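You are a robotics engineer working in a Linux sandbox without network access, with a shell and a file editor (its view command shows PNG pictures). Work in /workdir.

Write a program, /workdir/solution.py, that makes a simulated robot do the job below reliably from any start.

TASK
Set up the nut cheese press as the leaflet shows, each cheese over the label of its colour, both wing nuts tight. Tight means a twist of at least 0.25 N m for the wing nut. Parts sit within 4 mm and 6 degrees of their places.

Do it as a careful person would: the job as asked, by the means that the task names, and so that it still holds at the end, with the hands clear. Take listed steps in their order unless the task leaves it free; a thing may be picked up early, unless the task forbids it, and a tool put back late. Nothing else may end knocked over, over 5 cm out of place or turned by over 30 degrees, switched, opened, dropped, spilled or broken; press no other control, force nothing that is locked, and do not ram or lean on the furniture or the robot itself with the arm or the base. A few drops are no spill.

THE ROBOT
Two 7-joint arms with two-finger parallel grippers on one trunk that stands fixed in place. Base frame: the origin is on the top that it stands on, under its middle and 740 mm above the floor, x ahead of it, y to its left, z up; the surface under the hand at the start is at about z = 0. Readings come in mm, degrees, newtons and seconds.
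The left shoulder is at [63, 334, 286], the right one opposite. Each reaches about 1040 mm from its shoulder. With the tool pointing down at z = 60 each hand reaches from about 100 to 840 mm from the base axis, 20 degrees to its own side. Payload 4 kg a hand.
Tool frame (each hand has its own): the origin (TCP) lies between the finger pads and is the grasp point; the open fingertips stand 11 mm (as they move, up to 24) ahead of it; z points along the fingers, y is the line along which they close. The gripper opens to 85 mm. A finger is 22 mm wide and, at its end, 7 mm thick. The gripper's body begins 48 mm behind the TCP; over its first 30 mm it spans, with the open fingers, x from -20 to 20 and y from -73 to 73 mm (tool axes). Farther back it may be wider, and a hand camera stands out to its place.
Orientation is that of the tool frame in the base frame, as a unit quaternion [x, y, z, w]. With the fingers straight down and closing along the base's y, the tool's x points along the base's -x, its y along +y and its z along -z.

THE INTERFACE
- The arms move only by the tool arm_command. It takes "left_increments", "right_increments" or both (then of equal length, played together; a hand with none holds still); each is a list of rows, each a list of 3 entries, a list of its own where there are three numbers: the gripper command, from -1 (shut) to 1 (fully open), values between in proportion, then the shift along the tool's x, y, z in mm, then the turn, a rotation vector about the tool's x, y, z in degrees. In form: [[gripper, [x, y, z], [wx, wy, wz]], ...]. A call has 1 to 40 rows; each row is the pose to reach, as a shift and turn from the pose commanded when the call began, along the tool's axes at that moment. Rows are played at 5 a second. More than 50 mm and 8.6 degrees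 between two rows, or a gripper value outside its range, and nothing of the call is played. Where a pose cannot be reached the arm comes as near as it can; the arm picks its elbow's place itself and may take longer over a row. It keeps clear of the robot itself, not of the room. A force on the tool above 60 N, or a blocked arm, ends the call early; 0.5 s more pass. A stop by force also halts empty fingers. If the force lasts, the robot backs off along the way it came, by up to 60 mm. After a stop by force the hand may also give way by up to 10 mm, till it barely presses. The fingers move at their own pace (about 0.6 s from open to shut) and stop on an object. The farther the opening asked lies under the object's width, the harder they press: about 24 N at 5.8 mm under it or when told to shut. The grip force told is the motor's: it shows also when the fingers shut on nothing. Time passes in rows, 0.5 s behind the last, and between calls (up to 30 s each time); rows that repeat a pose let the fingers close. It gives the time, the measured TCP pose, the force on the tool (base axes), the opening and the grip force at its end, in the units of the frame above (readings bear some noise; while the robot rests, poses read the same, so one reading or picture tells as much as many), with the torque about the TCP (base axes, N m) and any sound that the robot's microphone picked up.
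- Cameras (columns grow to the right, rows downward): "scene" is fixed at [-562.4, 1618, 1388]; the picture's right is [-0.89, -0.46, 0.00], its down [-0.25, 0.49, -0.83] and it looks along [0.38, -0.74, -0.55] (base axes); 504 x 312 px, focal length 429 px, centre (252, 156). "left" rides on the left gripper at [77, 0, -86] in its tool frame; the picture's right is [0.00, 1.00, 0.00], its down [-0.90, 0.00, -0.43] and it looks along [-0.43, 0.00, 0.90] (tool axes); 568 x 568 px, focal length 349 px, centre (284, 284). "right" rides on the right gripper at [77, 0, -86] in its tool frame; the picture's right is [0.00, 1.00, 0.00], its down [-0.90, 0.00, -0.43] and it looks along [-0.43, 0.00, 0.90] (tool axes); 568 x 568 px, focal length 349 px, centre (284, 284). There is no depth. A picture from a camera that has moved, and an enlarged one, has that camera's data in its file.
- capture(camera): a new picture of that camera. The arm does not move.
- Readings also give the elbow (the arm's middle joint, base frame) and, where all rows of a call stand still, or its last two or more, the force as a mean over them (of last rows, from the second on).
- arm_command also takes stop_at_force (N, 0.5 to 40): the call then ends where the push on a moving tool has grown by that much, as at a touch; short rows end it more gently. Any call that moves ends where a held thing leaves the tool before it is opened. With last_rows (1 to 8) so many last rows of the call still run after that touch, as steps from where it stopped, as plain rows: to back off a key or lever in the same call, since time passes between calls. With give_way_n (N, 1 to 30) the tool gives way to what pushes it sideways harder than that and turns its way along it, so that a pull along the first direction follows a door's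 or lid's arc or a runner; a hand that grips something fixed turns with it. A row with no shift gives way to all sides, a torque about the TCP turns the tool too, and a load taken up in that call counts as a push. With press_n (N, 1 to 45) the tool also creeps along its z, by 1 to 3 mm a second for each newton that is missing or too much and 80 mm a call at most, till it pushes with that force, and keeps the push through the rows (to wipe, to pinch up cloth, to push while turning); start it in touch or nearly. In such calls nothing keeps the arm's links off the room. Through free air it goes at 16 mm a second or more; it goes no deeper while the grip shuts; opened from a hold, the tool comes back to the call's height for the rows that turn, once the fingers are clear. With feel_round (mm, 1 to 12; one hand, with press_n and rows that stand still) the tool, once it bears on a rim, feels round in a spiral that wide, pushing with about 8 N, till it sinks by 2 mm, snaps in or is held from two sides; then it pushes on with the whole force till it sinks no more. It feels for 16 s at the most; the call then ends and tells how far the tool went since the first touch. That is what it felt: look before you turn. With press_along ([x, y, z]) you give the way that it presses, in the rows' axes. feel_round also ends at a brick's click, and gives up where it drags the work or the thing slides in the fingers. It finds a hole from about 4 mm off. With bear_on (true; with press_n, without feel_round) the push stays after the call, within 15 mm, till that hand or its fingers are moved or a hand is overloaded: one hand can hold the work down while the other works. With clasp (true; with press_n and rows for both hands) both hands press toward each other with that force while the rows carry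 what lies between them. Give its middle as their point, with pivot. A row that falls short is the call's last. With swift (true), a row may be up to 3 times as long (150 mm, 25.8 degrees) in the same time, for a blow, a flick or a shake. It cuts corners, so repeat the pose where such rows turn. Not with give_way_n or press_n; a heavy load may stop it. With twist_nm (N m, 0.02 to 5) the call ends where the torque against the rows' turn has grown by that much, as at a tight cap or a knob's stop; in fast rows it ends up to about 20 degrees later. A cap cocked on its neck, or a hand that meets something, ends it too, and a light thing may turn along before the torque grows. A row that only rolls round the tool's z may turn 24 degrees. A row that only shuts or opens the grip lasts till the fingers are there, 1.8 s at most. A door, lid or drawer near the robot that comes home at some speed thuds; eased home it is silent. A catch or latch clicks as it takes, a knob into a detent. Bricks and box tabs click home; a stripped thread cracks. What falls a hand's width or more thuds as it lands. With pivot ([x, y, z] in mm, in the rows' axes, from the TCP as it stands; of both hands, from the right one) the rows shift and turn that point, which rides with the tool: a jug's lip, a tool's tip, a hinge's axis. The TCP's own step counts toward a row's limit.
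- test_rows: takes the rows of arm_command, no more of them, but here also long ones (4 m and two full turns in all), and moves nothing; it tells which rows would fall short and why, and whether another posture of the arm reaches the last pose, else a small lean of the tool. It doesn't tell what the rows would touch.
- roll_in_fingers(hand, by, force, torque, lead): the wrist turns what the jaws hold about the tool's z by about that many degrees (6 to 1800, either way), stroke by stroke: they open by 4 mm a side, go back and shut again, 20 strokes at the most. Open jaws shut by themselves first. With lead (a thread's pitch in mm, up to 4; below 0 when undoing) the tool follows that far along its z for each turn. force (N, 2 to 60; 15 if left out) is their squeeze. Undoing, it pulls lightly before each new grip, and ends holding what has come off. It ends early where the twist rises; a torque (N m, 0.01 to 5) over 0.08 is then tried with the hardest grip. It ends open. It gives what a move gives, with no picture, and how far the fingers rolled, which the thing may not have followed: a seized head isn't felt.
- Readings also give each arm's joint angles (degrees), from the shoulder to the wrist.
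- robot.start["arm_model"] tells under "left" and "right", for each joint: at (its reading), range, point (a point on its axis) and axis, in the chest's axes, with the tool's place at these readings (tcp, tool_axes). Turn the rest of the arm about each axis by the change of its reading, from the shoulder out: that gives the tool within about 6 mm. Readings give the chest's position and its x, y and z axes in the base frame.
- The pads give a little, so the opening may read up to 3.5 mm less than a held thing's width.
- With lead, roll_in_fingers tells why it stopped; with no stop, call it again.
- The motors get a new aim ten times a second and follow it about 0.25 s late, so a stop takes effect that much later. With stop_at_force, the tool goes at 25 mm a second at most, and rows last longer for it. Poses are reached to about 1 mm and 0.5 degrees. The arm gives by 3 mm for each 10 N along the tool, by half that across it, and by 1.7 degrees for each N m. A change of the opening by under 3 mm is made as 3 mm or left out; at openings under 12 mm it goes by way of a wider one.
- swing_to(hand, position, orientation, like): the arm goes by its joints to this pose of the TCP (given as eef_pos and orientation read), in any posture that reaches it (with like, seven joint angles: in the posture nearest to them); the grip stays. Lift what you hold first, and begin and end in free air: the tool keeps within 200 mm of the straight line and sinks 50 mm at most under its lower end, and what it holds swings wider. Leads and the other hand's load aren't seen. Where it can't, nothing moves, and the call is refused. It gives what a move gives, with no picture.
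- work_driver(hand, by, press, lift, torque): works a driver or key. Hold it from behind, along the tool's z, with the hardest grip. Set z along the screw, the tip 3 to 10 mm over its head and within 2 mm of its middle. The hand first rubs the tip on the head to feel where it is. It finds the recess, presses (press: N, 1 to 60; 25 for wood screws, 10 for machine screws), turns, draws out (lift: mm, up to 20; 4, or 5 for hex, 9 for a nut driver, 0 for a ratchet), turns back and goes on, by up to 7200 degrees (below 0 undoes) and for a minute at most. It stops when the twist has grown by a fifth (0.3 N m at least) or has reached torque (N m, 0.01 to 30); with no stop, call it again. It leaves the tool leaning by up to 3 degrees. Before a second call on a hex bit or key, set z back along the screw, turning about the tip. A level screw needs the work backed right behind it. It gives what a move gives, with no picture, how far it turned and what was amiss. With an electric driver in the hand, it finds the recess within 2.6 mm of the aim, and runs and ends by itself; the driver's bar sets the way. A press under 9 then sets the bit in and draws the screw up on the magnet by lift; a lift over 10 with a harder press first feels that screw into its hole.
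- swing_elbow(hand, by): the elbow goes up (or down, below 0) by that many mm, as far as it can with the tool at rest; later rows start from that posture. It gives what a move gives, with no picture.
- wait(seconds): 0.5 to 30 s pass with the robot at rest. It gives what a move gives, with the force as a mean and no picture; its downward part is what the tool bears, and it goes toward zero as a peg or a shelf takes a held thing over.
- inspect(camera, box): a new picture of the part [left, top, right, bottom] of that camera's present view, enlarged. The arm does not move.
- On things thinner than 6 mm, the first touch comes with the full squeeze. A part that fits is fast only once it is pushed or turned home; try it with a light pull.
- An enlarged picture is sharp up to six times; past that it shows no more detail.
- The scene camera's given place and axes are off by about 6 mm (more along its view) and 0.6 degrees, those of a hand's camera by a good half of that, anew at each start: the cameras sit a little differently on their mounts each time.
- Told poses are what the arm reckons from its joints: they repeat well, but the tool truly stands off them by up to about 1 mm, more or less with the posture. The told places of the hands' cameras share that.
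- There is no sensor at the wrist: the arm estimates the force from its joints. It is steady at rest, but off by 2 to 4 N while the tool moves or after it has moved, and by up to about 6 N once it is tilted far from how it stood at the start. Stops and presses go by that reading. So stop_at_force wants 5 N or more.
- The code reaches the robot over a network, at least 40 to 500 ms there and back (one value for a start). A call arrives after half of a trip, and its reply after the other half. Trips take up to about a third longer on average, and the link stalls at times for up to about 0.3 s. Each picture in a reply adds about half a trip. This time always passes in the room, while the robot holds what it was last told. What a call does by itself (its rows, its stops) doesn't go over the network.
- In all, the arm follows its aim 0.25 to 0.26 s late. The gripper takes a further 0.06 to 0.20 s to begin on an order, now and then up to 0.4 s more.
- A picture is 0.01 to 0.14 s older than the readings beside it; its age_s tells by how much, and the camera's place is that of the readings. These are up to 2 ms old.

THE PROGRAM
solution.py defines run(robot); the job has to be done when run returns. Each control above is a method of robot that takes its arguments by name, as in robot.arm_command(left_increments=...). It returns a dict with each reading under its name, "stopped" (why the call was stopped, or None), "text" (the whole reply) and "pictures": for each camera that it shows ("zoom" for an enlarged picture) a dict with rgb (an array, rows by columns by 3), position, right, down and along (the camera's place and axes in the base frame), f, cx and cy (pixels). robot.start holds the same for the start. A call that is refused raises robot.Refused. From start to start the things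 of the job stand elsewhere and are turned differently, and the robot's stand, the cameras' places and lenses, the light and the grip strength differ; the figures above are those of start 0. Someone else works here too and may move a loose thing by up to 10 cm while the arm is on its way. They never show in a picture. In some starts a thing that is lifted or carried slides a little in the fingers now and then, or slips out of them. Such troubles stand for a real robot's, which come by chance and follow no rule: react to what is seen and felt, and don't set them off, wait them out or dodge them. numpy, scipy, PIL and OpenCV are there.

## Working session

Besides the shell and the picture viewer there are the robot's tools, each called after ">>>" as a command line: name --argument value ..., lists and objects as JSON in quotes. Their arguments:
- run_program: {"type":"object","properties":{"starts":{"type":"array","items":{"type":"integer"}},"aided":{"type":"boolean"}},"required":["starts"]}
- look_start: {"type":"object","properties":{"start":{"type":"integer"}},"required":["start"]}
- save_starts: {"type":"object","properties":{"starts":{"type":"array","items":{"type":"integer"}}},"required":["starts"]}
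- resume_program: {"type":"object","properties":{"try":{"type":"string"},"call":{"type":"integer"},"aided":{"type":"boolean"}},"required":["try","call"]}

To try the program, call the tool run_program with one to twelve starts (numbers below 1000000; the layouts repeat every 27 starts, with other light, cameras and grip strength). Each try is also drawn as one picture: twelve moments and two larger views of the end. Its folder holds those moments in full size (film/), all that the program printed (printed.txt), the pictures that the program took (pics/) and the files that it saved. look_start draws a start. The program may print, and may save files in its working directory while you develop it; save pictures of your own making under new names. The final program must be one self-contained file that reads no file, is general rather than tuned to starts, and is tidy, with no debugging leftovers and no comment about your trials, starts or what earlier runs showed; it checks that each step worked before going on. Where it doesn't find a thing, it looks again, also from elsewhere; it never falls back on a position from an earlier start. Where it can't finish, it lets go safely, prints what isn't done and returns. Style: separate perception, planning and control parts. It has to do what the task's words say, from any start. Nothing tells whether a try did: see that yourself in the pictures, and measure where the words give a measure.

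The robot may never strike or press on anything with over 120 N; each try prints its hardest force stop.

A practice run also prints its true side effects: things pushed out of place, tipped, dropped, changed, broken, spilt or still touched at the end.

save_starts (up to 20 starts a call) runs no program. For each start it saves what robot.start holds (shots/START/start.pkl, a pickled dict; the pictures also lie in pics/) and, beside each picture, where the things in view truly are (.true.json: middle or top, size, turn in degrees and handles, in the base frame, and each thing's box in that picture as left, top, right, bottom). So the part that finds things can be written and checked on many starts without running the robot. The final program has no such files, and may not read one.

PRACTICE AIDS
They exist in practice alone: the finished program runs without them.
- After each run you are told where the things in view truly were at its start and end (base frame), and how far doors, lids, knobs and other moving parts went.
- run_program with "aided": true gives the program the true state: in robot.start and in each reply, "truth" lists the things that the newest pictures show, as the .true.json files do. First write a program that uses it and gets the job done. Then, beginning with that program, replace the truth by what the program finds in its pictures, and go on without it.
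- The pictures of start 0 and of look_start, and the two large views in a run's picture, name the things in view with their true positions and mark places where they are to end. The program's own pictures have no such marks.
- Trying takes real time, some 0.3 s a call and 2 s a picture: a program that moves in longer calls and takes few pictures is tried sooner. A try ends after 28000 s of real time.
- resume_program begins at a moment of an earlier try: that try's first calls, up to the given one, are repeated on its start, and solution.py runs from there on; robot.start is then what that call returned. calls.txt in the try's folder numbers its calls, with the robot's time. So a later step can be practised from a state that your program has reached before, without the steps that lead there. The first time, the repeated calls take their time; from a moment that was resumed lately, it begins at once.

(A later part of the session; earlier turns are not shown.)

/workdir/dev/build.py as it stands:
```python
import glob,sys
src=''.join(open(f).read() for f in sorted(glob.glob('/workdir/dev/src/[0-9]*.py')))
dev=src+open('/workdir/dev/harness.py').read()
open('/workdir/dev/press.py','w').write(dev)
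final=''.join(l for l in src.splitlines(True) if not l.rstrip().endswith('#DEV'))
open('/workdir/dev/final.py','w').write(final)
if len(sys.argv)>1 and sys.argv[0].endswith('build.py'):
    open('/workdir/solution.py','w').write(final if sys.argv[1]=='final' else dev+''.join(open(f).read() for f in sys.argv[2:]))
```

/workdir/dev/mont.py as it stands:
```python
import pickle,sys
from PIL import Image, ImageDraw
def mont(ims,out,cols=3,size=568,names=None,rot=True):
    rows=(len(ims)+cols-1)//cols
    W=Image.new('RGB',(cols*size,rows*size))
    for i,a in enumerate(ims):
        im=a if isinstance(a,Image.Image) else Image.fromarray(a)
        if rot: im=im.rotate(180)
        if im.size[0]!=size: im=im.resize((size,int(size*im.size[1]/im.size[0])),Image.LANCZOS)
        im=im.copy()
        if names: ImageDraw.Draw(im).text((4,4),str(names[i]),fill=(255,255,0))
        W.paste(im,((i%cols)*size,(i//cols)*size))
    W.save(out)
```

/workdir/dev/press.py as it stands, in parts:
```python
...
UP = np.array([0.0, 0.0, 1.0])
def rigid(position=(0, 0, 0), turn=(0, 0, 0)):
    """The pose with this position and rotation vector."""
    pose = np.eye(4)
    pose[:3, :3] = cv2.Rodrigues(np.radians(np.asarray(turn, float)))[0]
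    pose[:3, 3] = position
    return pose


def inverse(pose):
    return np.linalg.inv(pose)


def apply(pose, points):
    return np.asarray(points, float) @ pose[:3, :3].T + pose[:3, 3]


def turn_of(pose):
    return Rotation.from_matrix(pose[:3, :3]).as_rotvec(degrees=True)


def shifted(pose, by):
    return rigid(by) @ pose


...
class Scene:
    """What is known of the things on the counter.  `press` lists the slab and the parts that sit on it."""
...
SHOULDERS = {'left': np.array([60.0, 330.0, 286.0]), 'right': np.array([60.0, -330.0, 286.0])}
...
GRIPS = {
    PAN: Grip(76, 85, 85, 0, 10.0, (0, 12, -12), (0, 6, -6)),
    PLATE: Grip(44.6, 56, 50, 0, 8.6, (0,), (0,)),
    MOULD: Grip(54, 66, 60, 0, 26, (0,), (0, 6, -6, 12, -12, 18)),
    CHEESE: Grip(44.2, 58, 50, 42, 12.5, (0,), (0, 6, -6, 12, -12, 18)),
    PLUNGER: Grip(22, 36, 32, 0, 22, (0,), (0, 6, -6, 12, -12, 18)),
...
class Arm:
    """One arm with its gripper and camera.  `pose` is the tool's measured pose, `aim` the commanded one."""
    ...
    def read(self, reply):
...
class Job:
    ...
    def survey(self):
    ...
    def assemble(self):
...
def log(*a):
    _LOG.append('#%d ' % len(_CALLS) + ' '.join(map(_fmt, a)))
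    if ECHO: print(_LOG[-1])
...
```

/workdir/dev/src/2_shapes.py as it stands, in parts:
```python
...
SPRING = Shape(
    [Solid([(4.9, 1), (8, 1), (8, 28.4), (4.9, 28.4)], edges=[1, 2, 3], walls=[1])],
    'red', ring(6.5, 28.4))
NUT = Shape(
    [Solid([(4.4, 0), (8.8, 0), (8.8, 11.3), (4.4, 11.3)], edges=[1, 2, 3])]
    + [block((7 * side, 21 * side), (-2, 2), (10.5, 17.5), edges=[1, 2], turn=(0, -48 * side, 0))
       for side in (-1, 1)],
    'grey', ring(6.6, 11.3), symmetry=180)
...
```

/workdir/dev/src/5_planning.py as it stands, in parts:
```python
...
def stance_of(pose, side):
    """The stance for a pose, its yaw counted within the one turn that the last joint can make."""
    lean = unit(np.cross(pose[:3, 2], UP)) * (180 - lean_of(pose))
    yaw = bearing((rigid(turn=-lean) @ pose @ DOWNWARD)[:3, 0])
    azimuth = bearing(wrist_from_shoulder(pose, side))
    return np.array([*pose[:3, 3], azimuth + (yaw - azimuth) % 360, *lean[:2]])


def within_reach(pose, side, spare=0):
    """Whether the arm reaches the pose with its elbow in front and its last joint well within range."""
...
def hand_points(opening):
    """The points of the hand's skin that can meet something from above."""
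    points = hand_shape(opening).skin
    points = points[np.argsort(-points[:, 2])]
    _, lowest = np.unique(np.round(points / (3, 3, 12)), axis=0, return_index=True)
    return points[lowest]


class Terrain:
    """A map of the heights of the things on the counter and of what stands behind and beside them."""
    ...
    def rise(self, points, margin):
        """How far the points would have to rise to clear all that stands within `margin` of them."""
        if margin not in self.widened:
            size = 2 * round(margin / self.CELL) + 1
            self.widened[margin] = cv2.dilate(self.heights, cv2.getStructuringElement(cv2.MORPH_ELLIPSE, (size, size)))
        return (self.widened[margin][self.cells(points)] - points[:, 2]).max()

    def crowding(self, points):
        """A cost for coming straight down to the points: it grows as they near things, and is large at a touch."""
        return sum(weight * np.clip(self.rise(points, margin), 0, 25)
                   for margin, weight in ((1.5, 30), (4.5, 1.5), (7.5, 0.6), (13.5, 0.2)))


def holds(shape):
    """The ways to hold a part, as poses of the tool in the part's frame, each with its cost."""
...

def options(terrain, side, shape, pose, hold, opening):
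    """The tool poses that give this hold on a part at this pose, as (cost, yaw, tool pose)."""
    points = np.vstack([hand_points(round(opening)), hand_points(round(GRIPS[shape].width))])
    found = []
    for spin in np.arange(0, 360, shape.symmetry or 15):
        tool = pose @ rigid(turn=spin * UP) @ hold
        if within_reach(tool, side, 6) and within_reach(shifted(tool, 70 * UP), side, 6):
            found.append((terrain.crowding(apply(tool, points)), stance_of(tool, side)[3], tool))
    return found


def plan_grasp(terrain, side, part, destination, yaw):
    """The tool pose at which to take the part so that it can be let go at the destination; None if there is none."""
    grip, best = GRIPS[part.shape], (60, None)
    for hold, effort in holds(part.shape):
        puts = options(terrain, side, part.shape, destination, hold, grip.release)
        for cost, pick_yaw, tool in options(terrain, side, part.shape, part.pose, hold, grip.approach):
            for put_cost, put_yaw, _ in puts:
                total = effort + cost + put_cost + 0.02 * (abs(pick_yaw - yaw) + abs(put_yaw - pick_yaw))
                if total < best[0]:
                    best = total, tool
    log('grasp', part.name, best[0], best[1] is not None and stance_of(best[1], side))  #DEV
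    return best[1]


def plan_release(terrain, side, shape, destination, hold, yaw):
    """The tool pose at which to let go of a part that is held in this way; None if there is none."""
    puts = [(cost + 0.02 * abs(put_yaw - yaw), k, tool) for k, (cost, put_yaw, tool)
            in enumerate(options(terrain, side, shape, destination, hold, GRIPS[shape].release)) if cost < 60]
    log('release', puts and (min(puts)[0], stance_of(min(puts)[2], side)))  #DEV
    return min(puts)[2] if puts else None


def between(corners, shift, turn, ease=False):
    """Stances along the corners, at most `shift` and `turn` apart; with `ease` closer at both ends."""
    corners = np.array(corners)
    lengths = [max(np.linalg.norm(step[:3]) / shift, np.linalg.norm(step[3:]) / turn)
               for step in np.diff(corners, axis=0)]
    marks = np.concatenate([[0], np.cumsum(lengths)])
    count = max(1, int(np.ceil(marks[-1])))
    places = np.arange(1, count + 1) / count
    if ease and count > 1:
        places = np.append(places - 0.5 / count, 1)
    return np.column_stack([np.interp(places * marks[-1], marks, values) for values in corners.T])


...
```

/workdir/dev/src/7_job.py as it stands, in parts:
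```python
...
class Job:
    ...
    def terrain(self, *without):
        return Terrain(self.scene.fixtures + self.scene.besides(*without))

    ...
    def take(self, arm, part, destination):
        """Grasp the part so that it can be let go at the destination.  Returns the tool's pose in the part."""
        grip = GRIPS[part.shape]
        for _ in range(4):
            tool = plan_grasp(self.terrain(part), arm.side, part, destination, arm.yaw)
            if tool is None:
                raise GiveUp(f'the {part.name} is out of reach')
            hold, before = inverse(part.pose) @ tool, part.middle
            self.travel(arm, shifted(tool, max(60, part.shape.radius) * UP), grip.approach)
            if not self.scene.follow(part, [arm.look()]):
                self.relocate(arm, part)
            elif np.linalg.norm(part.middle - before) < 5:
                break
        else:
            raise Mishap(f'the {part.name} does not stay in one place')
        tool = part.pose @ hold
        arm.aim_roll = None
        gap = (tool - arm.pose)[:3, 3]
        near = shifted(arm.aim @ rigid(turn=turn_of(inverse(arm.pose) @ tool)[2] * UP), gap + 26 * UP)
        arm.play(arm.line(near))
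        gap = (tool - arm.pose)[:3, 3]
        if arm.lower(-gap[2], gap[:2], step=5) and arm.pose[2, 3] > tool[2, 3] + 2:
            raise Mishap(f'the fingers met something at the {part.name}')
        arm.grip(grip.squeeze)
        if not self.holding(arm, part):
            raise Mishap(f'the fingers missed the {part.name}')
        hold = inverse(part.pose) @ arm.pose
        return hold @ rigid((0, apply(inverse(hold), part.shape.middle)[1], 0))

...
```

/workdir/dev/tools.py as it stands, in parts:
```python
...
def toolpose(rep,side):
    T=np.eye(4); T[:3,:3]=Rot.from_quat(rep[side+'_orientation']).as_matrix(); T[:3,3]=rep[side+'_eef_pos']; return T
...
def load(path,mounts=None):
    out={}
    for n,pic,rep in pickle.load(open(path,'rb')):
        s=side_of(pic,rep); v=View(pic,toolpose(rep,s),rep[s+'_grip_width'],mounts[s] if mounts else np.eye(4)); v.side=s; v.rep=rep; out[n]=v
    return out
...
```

```bash
cd /workdir; cat > /tmp/t11.py <<'E'
import sys,time; sys.path.insert(0,'/workdir/dev')
from tools import *
press.ECHO=True
s=int(sys.argv[1])
V=load(f'runs/008_start{s}/log.pkl')
st=pickle.load(open(f'shots/{s}/start.pkl','rb'))
class Fake:
    Refused=Exception
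    def __init__(s): s.start=st; s.P={k:toolpose(st,k) for k in ('left','right')}; s.w={'left':85,'right':85}; s.t=0
    def arm_command(s,**kw):
        side='left' if 'left_increments' in kw else 'right'; rows=kw[side+'_increments']; base=s.P[side]; prev=base
        for g,p,r in rows:
            P=base@rigid(p,r); d=inverse(prev)@P; assert np.linalg.norm(d[:3,3])<=50 and (np.linalg.norm(turn_of(d))<=8.6 or np.linalg.norm(d[:3,3])<1e-6),(d,); prev=P
        s.P[side]=P; s.t+=.5+.2*len(rows); s.w[side]=max((g+1)*42.5,s.held)
        r={'time_s':round(s.t,1),'stopped':None,'text':''}
        for k,P in s.P.items():
            w=P[:3,3]-309.5*P[:3,2]
            r.update({k+'_eef_pos':P[:3,3],k+'_orientation':Rot.from_matrix(P[:3,:3]).as_quat(),k+'_grip_width':s.w[k],k+'_gripper_force':10,k+'_force':[0,0,0],k+'_ft_torque':[0,0,0],k+'_elbow':(w+SHOULDERS[k])/2+[0,0,300],k+'_joint angles':[0]*7})
        return r
    held=0
    def swing_elbow(s,**kw): return s.arm_command(**{kw['hand']+'_increments':[[1,[0,0,0],[0,0,0]]]})
R=Fake(); J=Job(R)
q={'left':iter('mid label l0 l1 l2'.split()),'right':iter('r0 r1 r2 r3'.split())}
Arm.look=lambda a: V.get(next(q[a.side],None))
t0=time.time(); J.survey(); print('survey',time.time()-t0)
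J.survey=lambda:None
Scene.follow=lambda *a:True
def ff(t,*a): t.fit=1; return t
press.fitted=ff
oi=Job.install
def inst(self,arm,part,seat):
    R.held=GRIPS[part.shape].width; t=time.time(); r=oi(self,arm,part,seat); print('cpu %.1f'%(time.time()-t)); return r
Job.install=inst
J.assemble()
E
python /tmp/t11.py 3 > /tmp/o.txt 2>&1; grep -v "^#0    \|held\|check\|entry\|seat\|rod" /tmp/o.txt | cut -c1-150 | head -120; tail -5 /tmp/o.txt
```

```text
#0 mount [ 2.41 -1.25 -8.17] [ 0.    0.28 -0.24] (0.82 0.91 0.87 0.89 0.84 0.90)
#0 tray 0.89 [369.31 279.32   0.  ] 0.04
#0 find drip pan 0.81 [454.36 279.44   4.  ] [ 0.    0.   89.87]
#0 find slab 0.76 [344.63 -21.11   0.  ] [ 0.    0.   90.06]
#0 find drain plate 0.82 [364.41 364.4    4.  ] [0. 0. 0.]
#0 find drain plate 0.85 [364.5  194.55   4.  ] [0. 0. 0.]
#0 find drain plate 0.90 [364.47 279.53   4.  ] [0. 0. 0.]
#0 find mould 0.86 [277.5  194.49   4.  ] [0. 0. 0.]
#0 find mould 0.90 [277.42 279.56   4.  ] [0. 0. 0.]
#0 find mould 0.88 [277.35 364.58   4.  ] [0. 0. 0.]
#0 mount [-2.94  2.2  -2.84] [0.   0.11 0.33] (0.74 0.71 0.71 0.71 0.75 0.69)
#0 tray 0.81 [ 366.63 -335.62    0.  ] 178.10
#0 find bar 0.89 [ 483.47 -411.05   14.62] [  0.83  -2.88 100.53]
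#0 find plunger 0.75 [ 341.48 -419.5     4.  ] [0. 0. 0.]
#0 find plunger 0.69 [ 344.21 -334.46    4.  ] [0. 0. 0.]
#0 find plunger 0.71 [ 347.49 -249.42    4.  ] [0. 0. 0.]
#0 find cheese 0.74 [ 266.68 -331.93    4.  ] [0. 0. 0.]
#0 find cheese 0.71 [ 269.54 -247.15    4.  ] [0. 0. 0.]
#0 find cheese 0.70 [ 263.85 -416.83    4.  ] [0. 0. 0.]
#0 find spring 0.77 [ 416.03 -286.68    4.  ] [0. 0. 0.]
#0 find spring 0.60 [475.72 -82.33   0.  ] [0. 0. 0.]
#0 find wing nut 0.53 [ 411.38 -428.69    4.  ] [ 0.    0.   88.17]
#0 find wing nut 0.59 [ 413.75 -354.81    4.  ] [ 0.   0.  88.5]
#0 find wing nut 0.14 [ 416.28 -338.75    4.  ] [  0.    0.  102.8]
#0 labels [[-0.13  0.39] [ 0.04  0.15] [ 0.44  0.35]] ([0.46 0.6 ] [-0.13  0.45] [0.03 0.14])
survey 10.295878648757935
#0 ===== drip pan
#0 grasp drip pan 1.30 [454.36 277.92  29.63 269.87   6.    -0.01]
#0 release (0.00 [344.64 -22.63  44.63 270.06   6.     0.01])
cpu 0.5
#0 ===== drain plate
#0 grasp drain plate 13.28 [364.5  194.55  34.97 240.    -0.     0.  ]
#0 release (12.68 [344.71 -86.61  54.27 225.06  -0.    -0.  ])
cpu 0.6
#0 ===== drain plate
#0 grasp drain plate 1.37 [364.47 279.53  34.97 225.    -0.     0.  ]
#0 release (1.37 [344.63 -21.11  54.27 210.06  -0.    -0.  ])
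cpu 0.5
#0 ===== drain plate
#0 grasp drain plate 12.68 [364.41 364.4   34.97 225.    -0.     0.  ]
#0 release (12.38 [344.56  44.39  54.27 225.06  -0.    -0.  ])
cpu 0.5
#0 ===== mould
#0 grasp mould 0.30 [277.5  194.49  50.65 240.    -0.     0.  ]
#0 release (0.00 [344.71 -86.61  77.95 240.06  -0.    -0.  ])
cpu 0.7
#0 ===== mould
#0 grasp mould 2.40 [280.46 282.6   52.48 225.    -8.49   8.49]
#0 release (0.30 [346.78 -17.39  79.78 240.06 -10.4    5.99])
cpu 0.6
#0 ===== mould
#0 grasp mould 4.20 [280.39 361.54  52.48 315.     8.49   8.49]
#0 release (0.90 [344.57  40.1   79.78 270.06  12.     0.01])
cpu 0.5
#0 ===== cheese
#0 grasp cheese 1.40 [ 271.57 -245.98   39.96  210.     -3.      5.2 ]
#0 release (0.30 [346.36 -84.95 104.26 225.06  -4.25   4.24])
cpu 0.5
#0 ===== cheese
#0 grasp cheese 2.10 [ 267.89 -414.5    40.73  210.     -6.     10.39]
#0 release (0.00 [348.67 -18.78 105.03 210.06  -6.01  10.39])
cpu 0.5
#0 ===== cheese
#0 grasp cheese 3.17 [ 269.98 -328.64   40.73  225.     -8.49    8.49]
#0 release (1.07 [344.56  49.05 105.03 270.06 -12.    -0.01])
cpu 0.5
#0 ===== plunger
#0 grasp plunger 0.30 [ 347.49 -249.42   50.73  255.     -0.      0.  ]
#0 release (0.00 [344.71 -86.61 108.03 255.06  -0.    -0.  ])
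cpu 0.9
#0 ===== plunger
#0 grasp plunger 0.00 [ 344.21 -334.46   50.73  255.     -0.      0.  ]
#0 release (0.00 [344.63 -21.11 108.03 255.06  -0.    -0.  ])
cpu 0.6
#0 ===== plunger
#0 grasp plunger 0.00 [ 341.48 -419.5    50.73  255.     -0.      0.  ]
#0 release (0.00 [344.56  44.39 108.03 255.06  -0.    -0.  ])
cpu 0.7
#0 ===== bar
#0 grasp bar 0.72 [ 482.98 -412.16   41.07  280.55    2.41   -1.06]
#0 release (0.21 [344.63 -21.11 127.78 270.06  -0.     0.  ])
cpu 0.2
#0 ===== spring
#0 grasp spring 52.19 [475.72 -87.52  40.7  270.    12.    -0.  ]
#0 release (50.39 [ 344.77 -142.3   157.7   270.06   12.      0.01])
cpu 0.7
#0 ===== spring
#0 grasp spring 53.70 [ 417.38 -281.67   44.7   255.    -11.59    3.11]
#0 release (51.60 [347.09  99.39 157.7  240.06 -10.4    5.99])
cpu 0.4
#0    r t=244.9 n=16 [347.1  99.4 155.7 240.1 -10.4   6. ] e [-0. -0. -0.] [-0. -0.  0.] w 16.40 10 F [0 0 0] Tz 0 sw 0 q7 0 stop_at_force
#0 seat spring [-0. -0.  2.] [0. 0. 0.]
#0    r t=246.2 n=4 [347.1  99.4 210.7 240.1 -10.4   6. ] e [-0. -0.  0.] [0. 0. 0.] w 26.00 10 F [0 0 0] Tz 0 sw 0 q7 0 
#0 check spring 1 [0. 0. 0.] 0.00
cpu 0.4
```

```bash
cd /workdir; python - <<'E'
p='dev/src/5_planning.py'
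s=open(p).read()
s=s.replace('''        """A cost for coming straight down to the points: it grows as they near things, and is large at a touch."""
        return sum(weight * np.clip(self.rise(points, margin), 0, 25)
                   for margin, weight in ((1.5, 30), (4.5, 1.5), (7.5, 0.6), (13.5, 0.2)))
''','''        """A cost for coming straight down to the points: it grows as they near things, and is endless at a touch."""
        if self.rise(points, 1.5) > 0.5:
            return np.inf
        return sum(weight * np.clip(self.rise(points, margin), 0, 25)
                   for margin, weight in ((4.5, 1.5), (7.5, 0.6), (13.5, 0.2)))
''')
a=s.index('def options'); b=s.index('def between')
s=s[:a]+'''def options(terrain, side, shape, pose, hold, opening):
    """The tool poses that give this hold on a part at this pose, as (cost, yaw, tool pose)."""
    points = np.vstack([hand_points(round(opening)), hand_points(round(GRIPS[shape].width))])
    tools = [pose @ rigid(turn=spin * UP) @ hold for spin in np.arange(0, 360, shape.symmetry or 15)]
    found = [(terrain.crowding(apply(tool, points)), stance_of(tool, side)[3], tool) for tool in tools
             if within_reach(tool, side, 6) and within_reach(shifted(tool, 70 * UP), side, 6)]
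    return [option for option in found if option[0] < np.inf]


def release_options(terrain, side, shape, destination, hold):
    """As `options`, for letting go; what goes on a rod is let go high up, where only that rod is near."""
    return options(Terrain([]) if shape in (SPRING, NUT) else terrain,
                   side, shape, destination, hold, GRIPS[shape].release)


def plan_grasp(terrain, side, part, destination, yaw):
    """The tool pose at which to take the part so that it can be let go at the destination; None if there is none."""
    best = np.inf, None
    for hold, effort in holds(part.shape):
        releases = release_options(terrain, side, part.shape, destination, hold)
        for cost, grasp_yaw, tool in options(terrain, side, part.shape, part.pose, hold, GRIPS[part.shape].approach):
            for release_cost, release_yaw, _ in releases:
                total = effort + cost + release_cost + 0.02 * (abs(grasp_yaw - yaw) + abs(release_yaw - grasp_yaw))
                if total < best[0]:
                    best = total, tool
    log('grasp', part.name, best[0], best[1] is not None and stance_of(best[1], side))  #DEV
    return best[1]


def plan_release(terrain, side, shape, destination, hold, yaw):
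    """The tool pose at which to let go of a part that is held in this way; None if there is none."""
    return min(release_options(terrain, side, shape, destination, hold),
               key=lambda option: option[0] + 0.02 * abs(option[1] - yaw), default=[None])[-1]


'''+s[b:]
open(p,'w').write(s)
p='dev/src/7_job.py'
s=open(p).read()
s=s.replace("        arm.aim_roll = None\n","")
open(p,'w').write(s)
E
python /tmp/t11.py 3 > /tmp/o.txt 2>&1; grep "grasp\|cpu\|Error" /tmp/o.txt | tail -8; python dev/build.py dev
```

```text
#0 grasp plunger 0.00 [ 341.48 -419.5    50.73  255.     -0.      0.  ]
cpu 0.7
#0 grasp bar 0.72 [ 482.98 -412.16   41.07  280.55    2.41   -1.06]
cpu 0.2
#0 grasp spring 0.00 [475.72 -82.33  38.96 270.    -0.     0.  ]
cpu 0.8
#0 grasp spring 0.00 [ 416.03 -286.68   42.96  270.     -0.      0.  ]
cpu 0.5
```

>>> run_program --starts '[0,3,5,9,10,15]' --aided true

```text
start 0: the program ran to its end; ended at 204 s after 101 calls; force stops 0; side effects: pr cheese2 is still touched; picture: runs/009_start0/film.png
truly, at the start (base frame, mm): press slab middle [382.0, -23.0, 78.0], turned -97.0 degrees; drip pan middle [451.0, 273.0, 13.0], turned -89.0 degrees; drain plate middle [359.0, 356.0, 11.0], turned -89.0 degrees; cheese mould middle [272.0, 355.0, 28.0], turned -89.0 degrees; paprika nut cheese middle [270.0, -320.0, 16.0], turned -90.0 degrees; press plunger middle [348.0, -235.0, 24.0], turned -90.0 degrees; drain plate middle [361.0, 271.0, 11.0], turned -89.0 degrees; cheese mould middle [274.0, 270.0, 28.0], turned -89.0 degrees; plain nut cheese middle [270.0, -405.0, 16.0], turned -90.0 degrees; press plunger middle [348.0, -320.0, 24.0], turned -90.0 degrees; drain plate middle [362.0, 186.0, 11.0],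 turned -89.0 degrees; cheese mould middle [275.0, 185.0, 28.0], turned -89.0 degrees; herb nut cheese middle [270.0, -235.0, 16.0], turned -90.0 degrees; press plunger middle [348.0, -405.0, 24.0], turned -90.0 degrees; press bar middle [536.0, -415.0, 14.0], turned 90.0 degrees; press spring middle [496.0, -100.0, 15.0], turned -166.0 degrees
truly, at the end (base frame, mm): press slab middle [382.0, -23.0, 78.0], turned -97.0 degrees; drip pan middle [383.0, -24.0, 28.0], turned -97.0 degrees; drain plate middle [392.0, 41.0, 30.0], turned -81.0 degrees; cheese mould middle [392.0, 40.0, 55.0], turned -112.0 degrees; paprika nut cheese middle [270.0, -320.0, 16.0], turned -90.0 degrees; press plunger middle [348.0, -235.0, 24.0], turned -90.0 degrees; drain plate middle [383.0, -25.0, 30.0], turned -97.0 degrees; cheese mould middle [384.0, -24.0, 55.0], turned -82.0 degrees; plain nut cheese middle [270.0, -405.0, 16.0], turned -90.0 degrees; press plunger middle [348.0, -320.0, 24.0], turned -90.0 degrees; drain plate middle [375.0, -89.0, 30.0], turned -96.0 degrees; cheese mould middle [376.0, -90.0, 55.0], turned -82.0 degrees; herb nut cheese middle [270.0, -235.0, 16.0], turned -90.0 degrees; cheese tray middle [370.0, -320.0, 8.0], turned -90.0 degrees; mould tray middle [366.0, 271.0, 7.0], turned -89.0 degrees; kitchen roll middle [660.0, 370.0, 115.0], turned -120.0 degrees
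Not done: the fingers missed the cheese

start 3: the program ran to its end; ended at 332 s after 174 calls; force stops 0; side effects: pr follower1 is still touched; picture: runs/009_start3/film.png
truly, at the start (base frame, mm): press slab middle [345.0, -20.0, 78.0], turned -90.0 degrees; drip pan middle [455.0, 280.0, 13.0], turned -90.0 degrees; drain plate middle [365.0, 365.0, 11.0], turned -90.0 degrees; cheese mould middle [278.0, 365.0, 28.0], turned -90.0 degrees; paprika nut cheese middle [267.0, -332.0, 16.0], turned -92.0 degrees; press plunger middle [347.0, -249.0, 24.0], turned -92.0 degrees; drain plate middle [365.0, 280.0, 11.0], turned -90.0 degrees; cheese mould middle [278.0, 280.0, 28.0], turned -90.0 degrees; plain nut cheese middle [264.0, -417.0, 16.0], turned -92.0 degrees; press plunger middle [344.0, -334.0, 24.0], turned -92.0 degrees; drain plate middle [365.0, 195.0, 11.0], turned -90.0 degrees; cheese mould middle [278.0, 195.0, 28.0], turned -90.0 degrees; herb nut cheese middle [269.0, -247.0, 16.0], turned -92.0 degrees; press plunger middle [342.0, -419.0, 24.0], turned -92.0 degrees; press bar middle [483.0, -410.0, 24.0], turned 101.0 degrees; press spring middle [474.0, -81.0, 15.0], turned -143.0 degrees
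truly, at the end (base frame, mm): press slab middle [345.0, -20.0, 78.0], turned -90.0 degrees; drip pan middle [346.0, -21.0, 28.0], turned -90.0 degrees; drain plate middle [345.0, 45.0, 30.0], turned 166.0 degrees; cheese mould middle [346.0, 44.0, 55.0], turned -104.0 degrees; paprika nut cheese middle [346.0, 45.0, 49.0], turned -47.0 degrees; press plunger middle [347.0, -87.0, 81.0], turned -93.0 degrees; drain plate middle [346.0, -21.0, 30.0], turned -90.0 degrees; cheese mould middle [348.0, -23.0, 56.0], turned -91.0 degrees; press plunger middle [349.0, -24.0, 81.0], turned -94.0 degrees; drain plate middle [346.0, -88.0, 30.0], turned -176.0 degrees; cheese mould middle [347.0, -87.0, 55.0], turned -84.0 degrees; press plunger middle [342.0, -419.0, 24.0], turned -92.0 degrees; press bar middle [483.0, -410.0, 24.0], turned 101.0 degrees; press spring middle [474.0, -81.0, 15.0], turned -143.0 degrees; press spring middle [416.0, -286.0, 19.0], turned -92.0 degrees; wing nut middle [414.0, -354.0, 15.0], turned -92.0 degrees
Not done: the plunger does not go in

start 5: the program ran to its end; ended at 16 s after 10 calls; force stops 0; side effects: none; picture: runs/009_start5/film.png
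truly, at the start (base frame, mm): press slab middle [352.0, -22.0, 78.0], turned -92.0 degrees; drip pan middle [432.0, 289.0, 13.0], turned -87.0 degrees; drain plate middle [337.0, 369.0, 11.0], turned -87.0 degrees; cheese mould middle [251.0, 364.0, 28.0], turned -87.0 degrees; paprika nut cheese middle [265.0, -328.0, 16.0], turned -92.0 degrees; press plunger middle [346.0, -246.0, 24.0], turned -92.0 degrees; drain plate middle [342.0, 284.0, 11.0], turned -87.0 degrees; cheese mould middle [256.0, 279.0, 28.0], turned -87.0 degrees; plain nut cheese middle [261.0, -413.0, 16.0], turned -92.0 degrees; press plunger middle [343.0, -331.0, 24.0], turned -92.0 degrees; drain plate middle [347.0, 199.0, 11.0], turned -87.0 degrees; cheese mould middle [260.0, 194.0, 28.0], turned -87.0 degrees; herb nut cheese middle [269.0, -243.0, 16.0], turned -92.0 degrees; press plunger middle [339.0, -416.0, 24.0], turned -92.0 degrees; press bar middle [475.0, -337.0, 24.0], turned -92.0 degrees; press spring middle [456.0, -77.0, 15.0], turned -168.0 degrees
truly, at the end (base frame, mm): press slab middle [352.0, -22.0, 78.0], turned -92.0 degrees; drip pan middle [432.0, 289.0, 13.0], turned -87.0 degrees; drain plate middle [337.0, 369.0, 11.0], turned -87.0 degrees; cheese mould middle [251.0, 364.0, 28.0], turned -87.0 degrees; paprika nut cheese middle [265.0, -328.0, 16.0], turned -92.0 degrees; press plunger middle [346.0, -246.0, 24.0], turned -92.0 degrees; drain plate middle [342.0, 284.0, 11.0], turned -87.0 degrees; cheese mould middle [256.0, 279.0, 28.0], turned -87.0 degrees; plain nut cheese middle [261.0, -413.0, 16.0], turned -92.0 degrees; press plunger middle [343.0, -331.0, 24.0], turned -92.0 degrees; drain plate middle [347.0, 199.0, 11.0], turned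 -87.0 degrees; cheese mould middle [260.0, 194.0, 28.0], turned -87.0 degrees; herb nut cheese middle [269.0, -243.0, 16.0], turned -92.0 degrees; press plunger middle [339.0, -416.0, 24.0], turned -92.0 degrees; press bar middle [475.0, -337.0, 24.0], turned -92.0 degrees; press spring middle [456.0, -77.0, 15.0], turned -168.0 degrees
Not done: found too few of: slab

start 9: the program ran to its end; ended at 165 s after 96 calls; force stops 0; side effects: none; picture: runs/009_start9/film.png
truly, at the start (base frame, mm): press slab middle [349.0, -15.0, 78.0], turned -90.0 degrees; drip pan middle [433.0, 274.0, 13.0], turned -89.0 degrees; drain plate middle [342.0, 358.0, 11.0], turned -89.0 degrees; cheese mould middle [255.0, 357.0, 28.0], turned -89.0 degrees; paprika nut cheese middle [268.0, -325.0, 16.0], turned -89.0 degrees; press plunger middle [344.0, -238.0, 24.0], turned -89.0 degrees; drain plate middle [343.0, 273.0, 11.0], turned -89.0 degrees; cheese mould middle [256.0, 272.0, 28.0], turned -89.0 degrees; plain nut cheese middle [270.0, -410.0, 16.0], turned -89.0 degrees; press plunger middle [346.0, -323.0, 24.0], turned -89.0 degrees; drain plate middle [344.0, 188.0, 11.0], turned -89.0 degrees; cheese mould middle [257.0, 187.0, 28.0], turned -89.0 degrees; herb nut cheese middle [266.0, -240.0, 16.0], turned -89.0 degrees; press plunger middle [348.0, -408.0, 24.0], turned -89.0 degrees; press bar middle [507.0, -380.0, 24.0], turned 69.0 degrees; press spring middle [485.0, -59.0, 15.0], turned -44.0 degrees
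truly, at the end (base frame, mm): press slab middle [349.0, -15.0, 78.0], turned -90.0 degrees; drip pan middle [349.0, -16.0, 28.0], turned -90.0 degrees; drain plate middle [350.0, 50.0, 30.0], turned -89.0 degrees; cheese mould middle [325.0, 362.0, 31.0], turned -63.0 degrees; paprika nut cheese middle [268.0, -325.0, 16.0], turned -89.0 degrees; press plunger middle [344.0, -238.0, 24.0], turned -89.0 degrees; drain plate middle [351.0, -16.0, 30.0], turned -104.0 degrees; cheese mould middle [350.0, -17.0, 55.0], turned -90.0 degrees; plain nut cheese middle [270.0, -410.0, 16.0], turned -89.0 degrees; press plunger middle [346.0, -323.0, 24.0], turned -89.0 degrees; drain plate middle [350.0, -81.0, 30.0], turned -104.0 degrees; cheese mould middle [349.0, -81.0, 55.0], turned -89.0 degrees; herb nut cheese middle [266.0, -240.0, 16.0], turned -89.0 degrees; press plunger middle [348.0, -408.0, 24.0], turned -89.0 degrees; press bar middle [507.0, -380.0, 24.0], turned 69.0 degrees; press spring middle [485.0, -59.0, 15.0], turned -44.0 degrees
Not done: stopped in row 7 (left hand): the held thing left the tool; the commanded pose is now the measured one

start 10: the program ran to its end; ended at 265 s after 126 calls; force stops 0; side effects: none; picture: runs/009_start10/film.png
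truly, at the start (base frame, mm): press slab middle [373.0, -34.0, 78.0], turned -89.0 degrees; drip pan middle [454.0, 305.0, 13.0], turned -89.0 degrees; drain plate middle [362.0, 389.0, 11.0], turned -89.0 degrees; cheese mould middle [275.0, 387.0, 28.0], turned -89.0 degrees; paprika nut cheese middle [270.0, -320.0, 16.0], turned -90.0 degrees; press plunger middle [348.0, -235.0, 24.0], turned -90.0 degrees; drain plate middle [364.0, 304.0, 11.0], turned -89.0 degrees; cheese mould middle [277.0, 302.0, 28.0], turned -89.0 degrees; plain nut cheese middle [270.0, -405.0, 16.0], turned -90.0 degrees; press plunger middle [348.0, -320.0, 24.0], turned -90.0 degrees; drain plate middle [365.0, 219.0, 11.0], turned -89.0 degrees; cheese mould middle [278.0, 217.0, 28.0], turned -89.0 degrees; herb nut cheese middle [270.0, -235.0, 16.0], turned -90.0 degrees; press plunger middle [348.0, -405.0, 24.0], turned -90.0 degrees; press bar middle [480.0, -320.0, 24.0], turned -90.0 degrees; press spring middle [490.0, 38.0, 15.0], turned -109.0 degrees
truly, at the end (base frame, mm): press slab middle [373.0, -34.0, 78.0], turned -90.0 degrees; drip pan middle [372.0, -34.0, 28.0], turned -90.0 degrees; drain plate middle [371.0, 32.0, 30.0], turned -88.0 degrees; cheese mould middle [371.0, 32.0, 55.0], turned -103.0 degrees; paprika nut cheese middle [270.0, -320.0, 16.0], turned -90.0 degrees; press plunger middle [348.0, -235.0, 24.0], turned -90.0 degrees; drain plate middle [371.0, -34.0, 30.0], turned -103.0 degrees; cheese mould middle [371.0, -34.0, 55.0], turned -73.0 degrees; plain nut cheese middle [271.0, -406.0, 16.0], turned -90.0 degrees; press plunger middle [348.0, -320.0, 24.0], turned -90.0 degrees; drain plate middle [373.0, -100.0, 30.0], turned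 79.0 degrees; cheese mould middle [374.0, -101.0, 55.0], turned -89.0 degrees; press plunger middle [348.0, -405.0, 24.0], turned -90.0 degrees; press bar middle [480.0, -320.0, 24.0], turned -90.0 degrees; press spring middle [490.0, 38.0, 15.0], turned -109.0 degrees; cheese tray middle [370.0, -320.0, 8.0], turned -90.0 degrees
Not done: stopped in row 2 (right hand): the held thing left the tool; the commanded pose is now the measured one

start 15: the program ran to its end; ended at 99 s after 40 calls; force stops 0; side effects: none; picture: runs/009_start15/film.png
truly, at the start (base frame, mm): press slab middle [345.0, -20.0, 78.0], turned -90.0 degrees; drip pan middle [455.0, 280.0, 13.0], turned -90.0 degrees; drain plate middle [365.0, 365.0, 11.0], turned -90.0 degrees; cheese mould middle [278.0, 365.0, 28.0], turned -90.0 degrees; paprika nut cheese middle [270.0, -320.0, 16.0], turned -90.0 degrees; press plunger middle [348.0, -235.0, 24.0], turned -90.0 degrees; drain plate middle [365.0, 280.0, 11.0], turned -90.0 degrees; cheese mould middle [278.0, 280.0, 28.0], turned -90.0 degrees; plain nut cheese middle [270.0, -405.0, 16.0], turned -90.0 degrees; press plunger middle [348.0, -320.0, 24.0], turned -90.0 degrees; drain plate middle [365.0, 195.0, 11.0], turned -90.0 degrees; cheese mould middle [278.0, 195.0, 28.0], turned -90.0 degrees; herb nut cheese middle [270.0, -235.0, 16.0], turned -90.0 degrees; press plunger middle [348.0, -405.0, 24.0], turned -90.0 degrees; press bar middle [480.0, -320.0, 24.0], turned -90.0 degrees; press spring middle [433.0, -93.0, 15.0], turned 101.0 degrees
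truly, at the end (base frame, mm): press slab middle [345.0, -20.0, 78.0], turned -90.0 degrees; drip pan middle [346.0, -19.0, 28.0], turned -90.0 degrees; drain plate middle [365.0, 365.0, 11.0], turned -90.0 degrees; cheese mould middle [278.0, 365.0, 28.0], turned -90.0 degrees; paprika nut cheese middle [270.0, -320.0, 16.0], turned -90.0 degrees; press plunger middle [348.0, -235.0, 24.0], turned -90.0 degrees; drain plate middle [365.0, 280.0, 11.0], turned -90.0 degrees; cheese mould middle [278.0, 280.0, 28.0], turned -90.0 degrees; plain nut cheese middle [270.0, -405.0, 16.0], turned -90.0 degrees; press plunger middle [348.0, -320.0, 24.0], turned -90.0 degrees; drain plate middle [488.0, 5.0, 9.0], turned 25.0 degrees; cheese mould middle [278.0, 195.0, 28.0], turned -90.0 degrees; herb nut cheese middle [270.0, -235.0, 16.0], turned -90.0 degrees; press plunger middle [348.0, -405.0, 24.0], turned -90.0 degrees; press bar middle [480.0, -320.0, 24.0], turned -90.0 degrees; press spring middle [418.0, -270.0, 19.0], turned -90.0 degrees
Not done: stopped in row 19 (left hand): the held thing left the tool; the commanded pose is now the measured one
```

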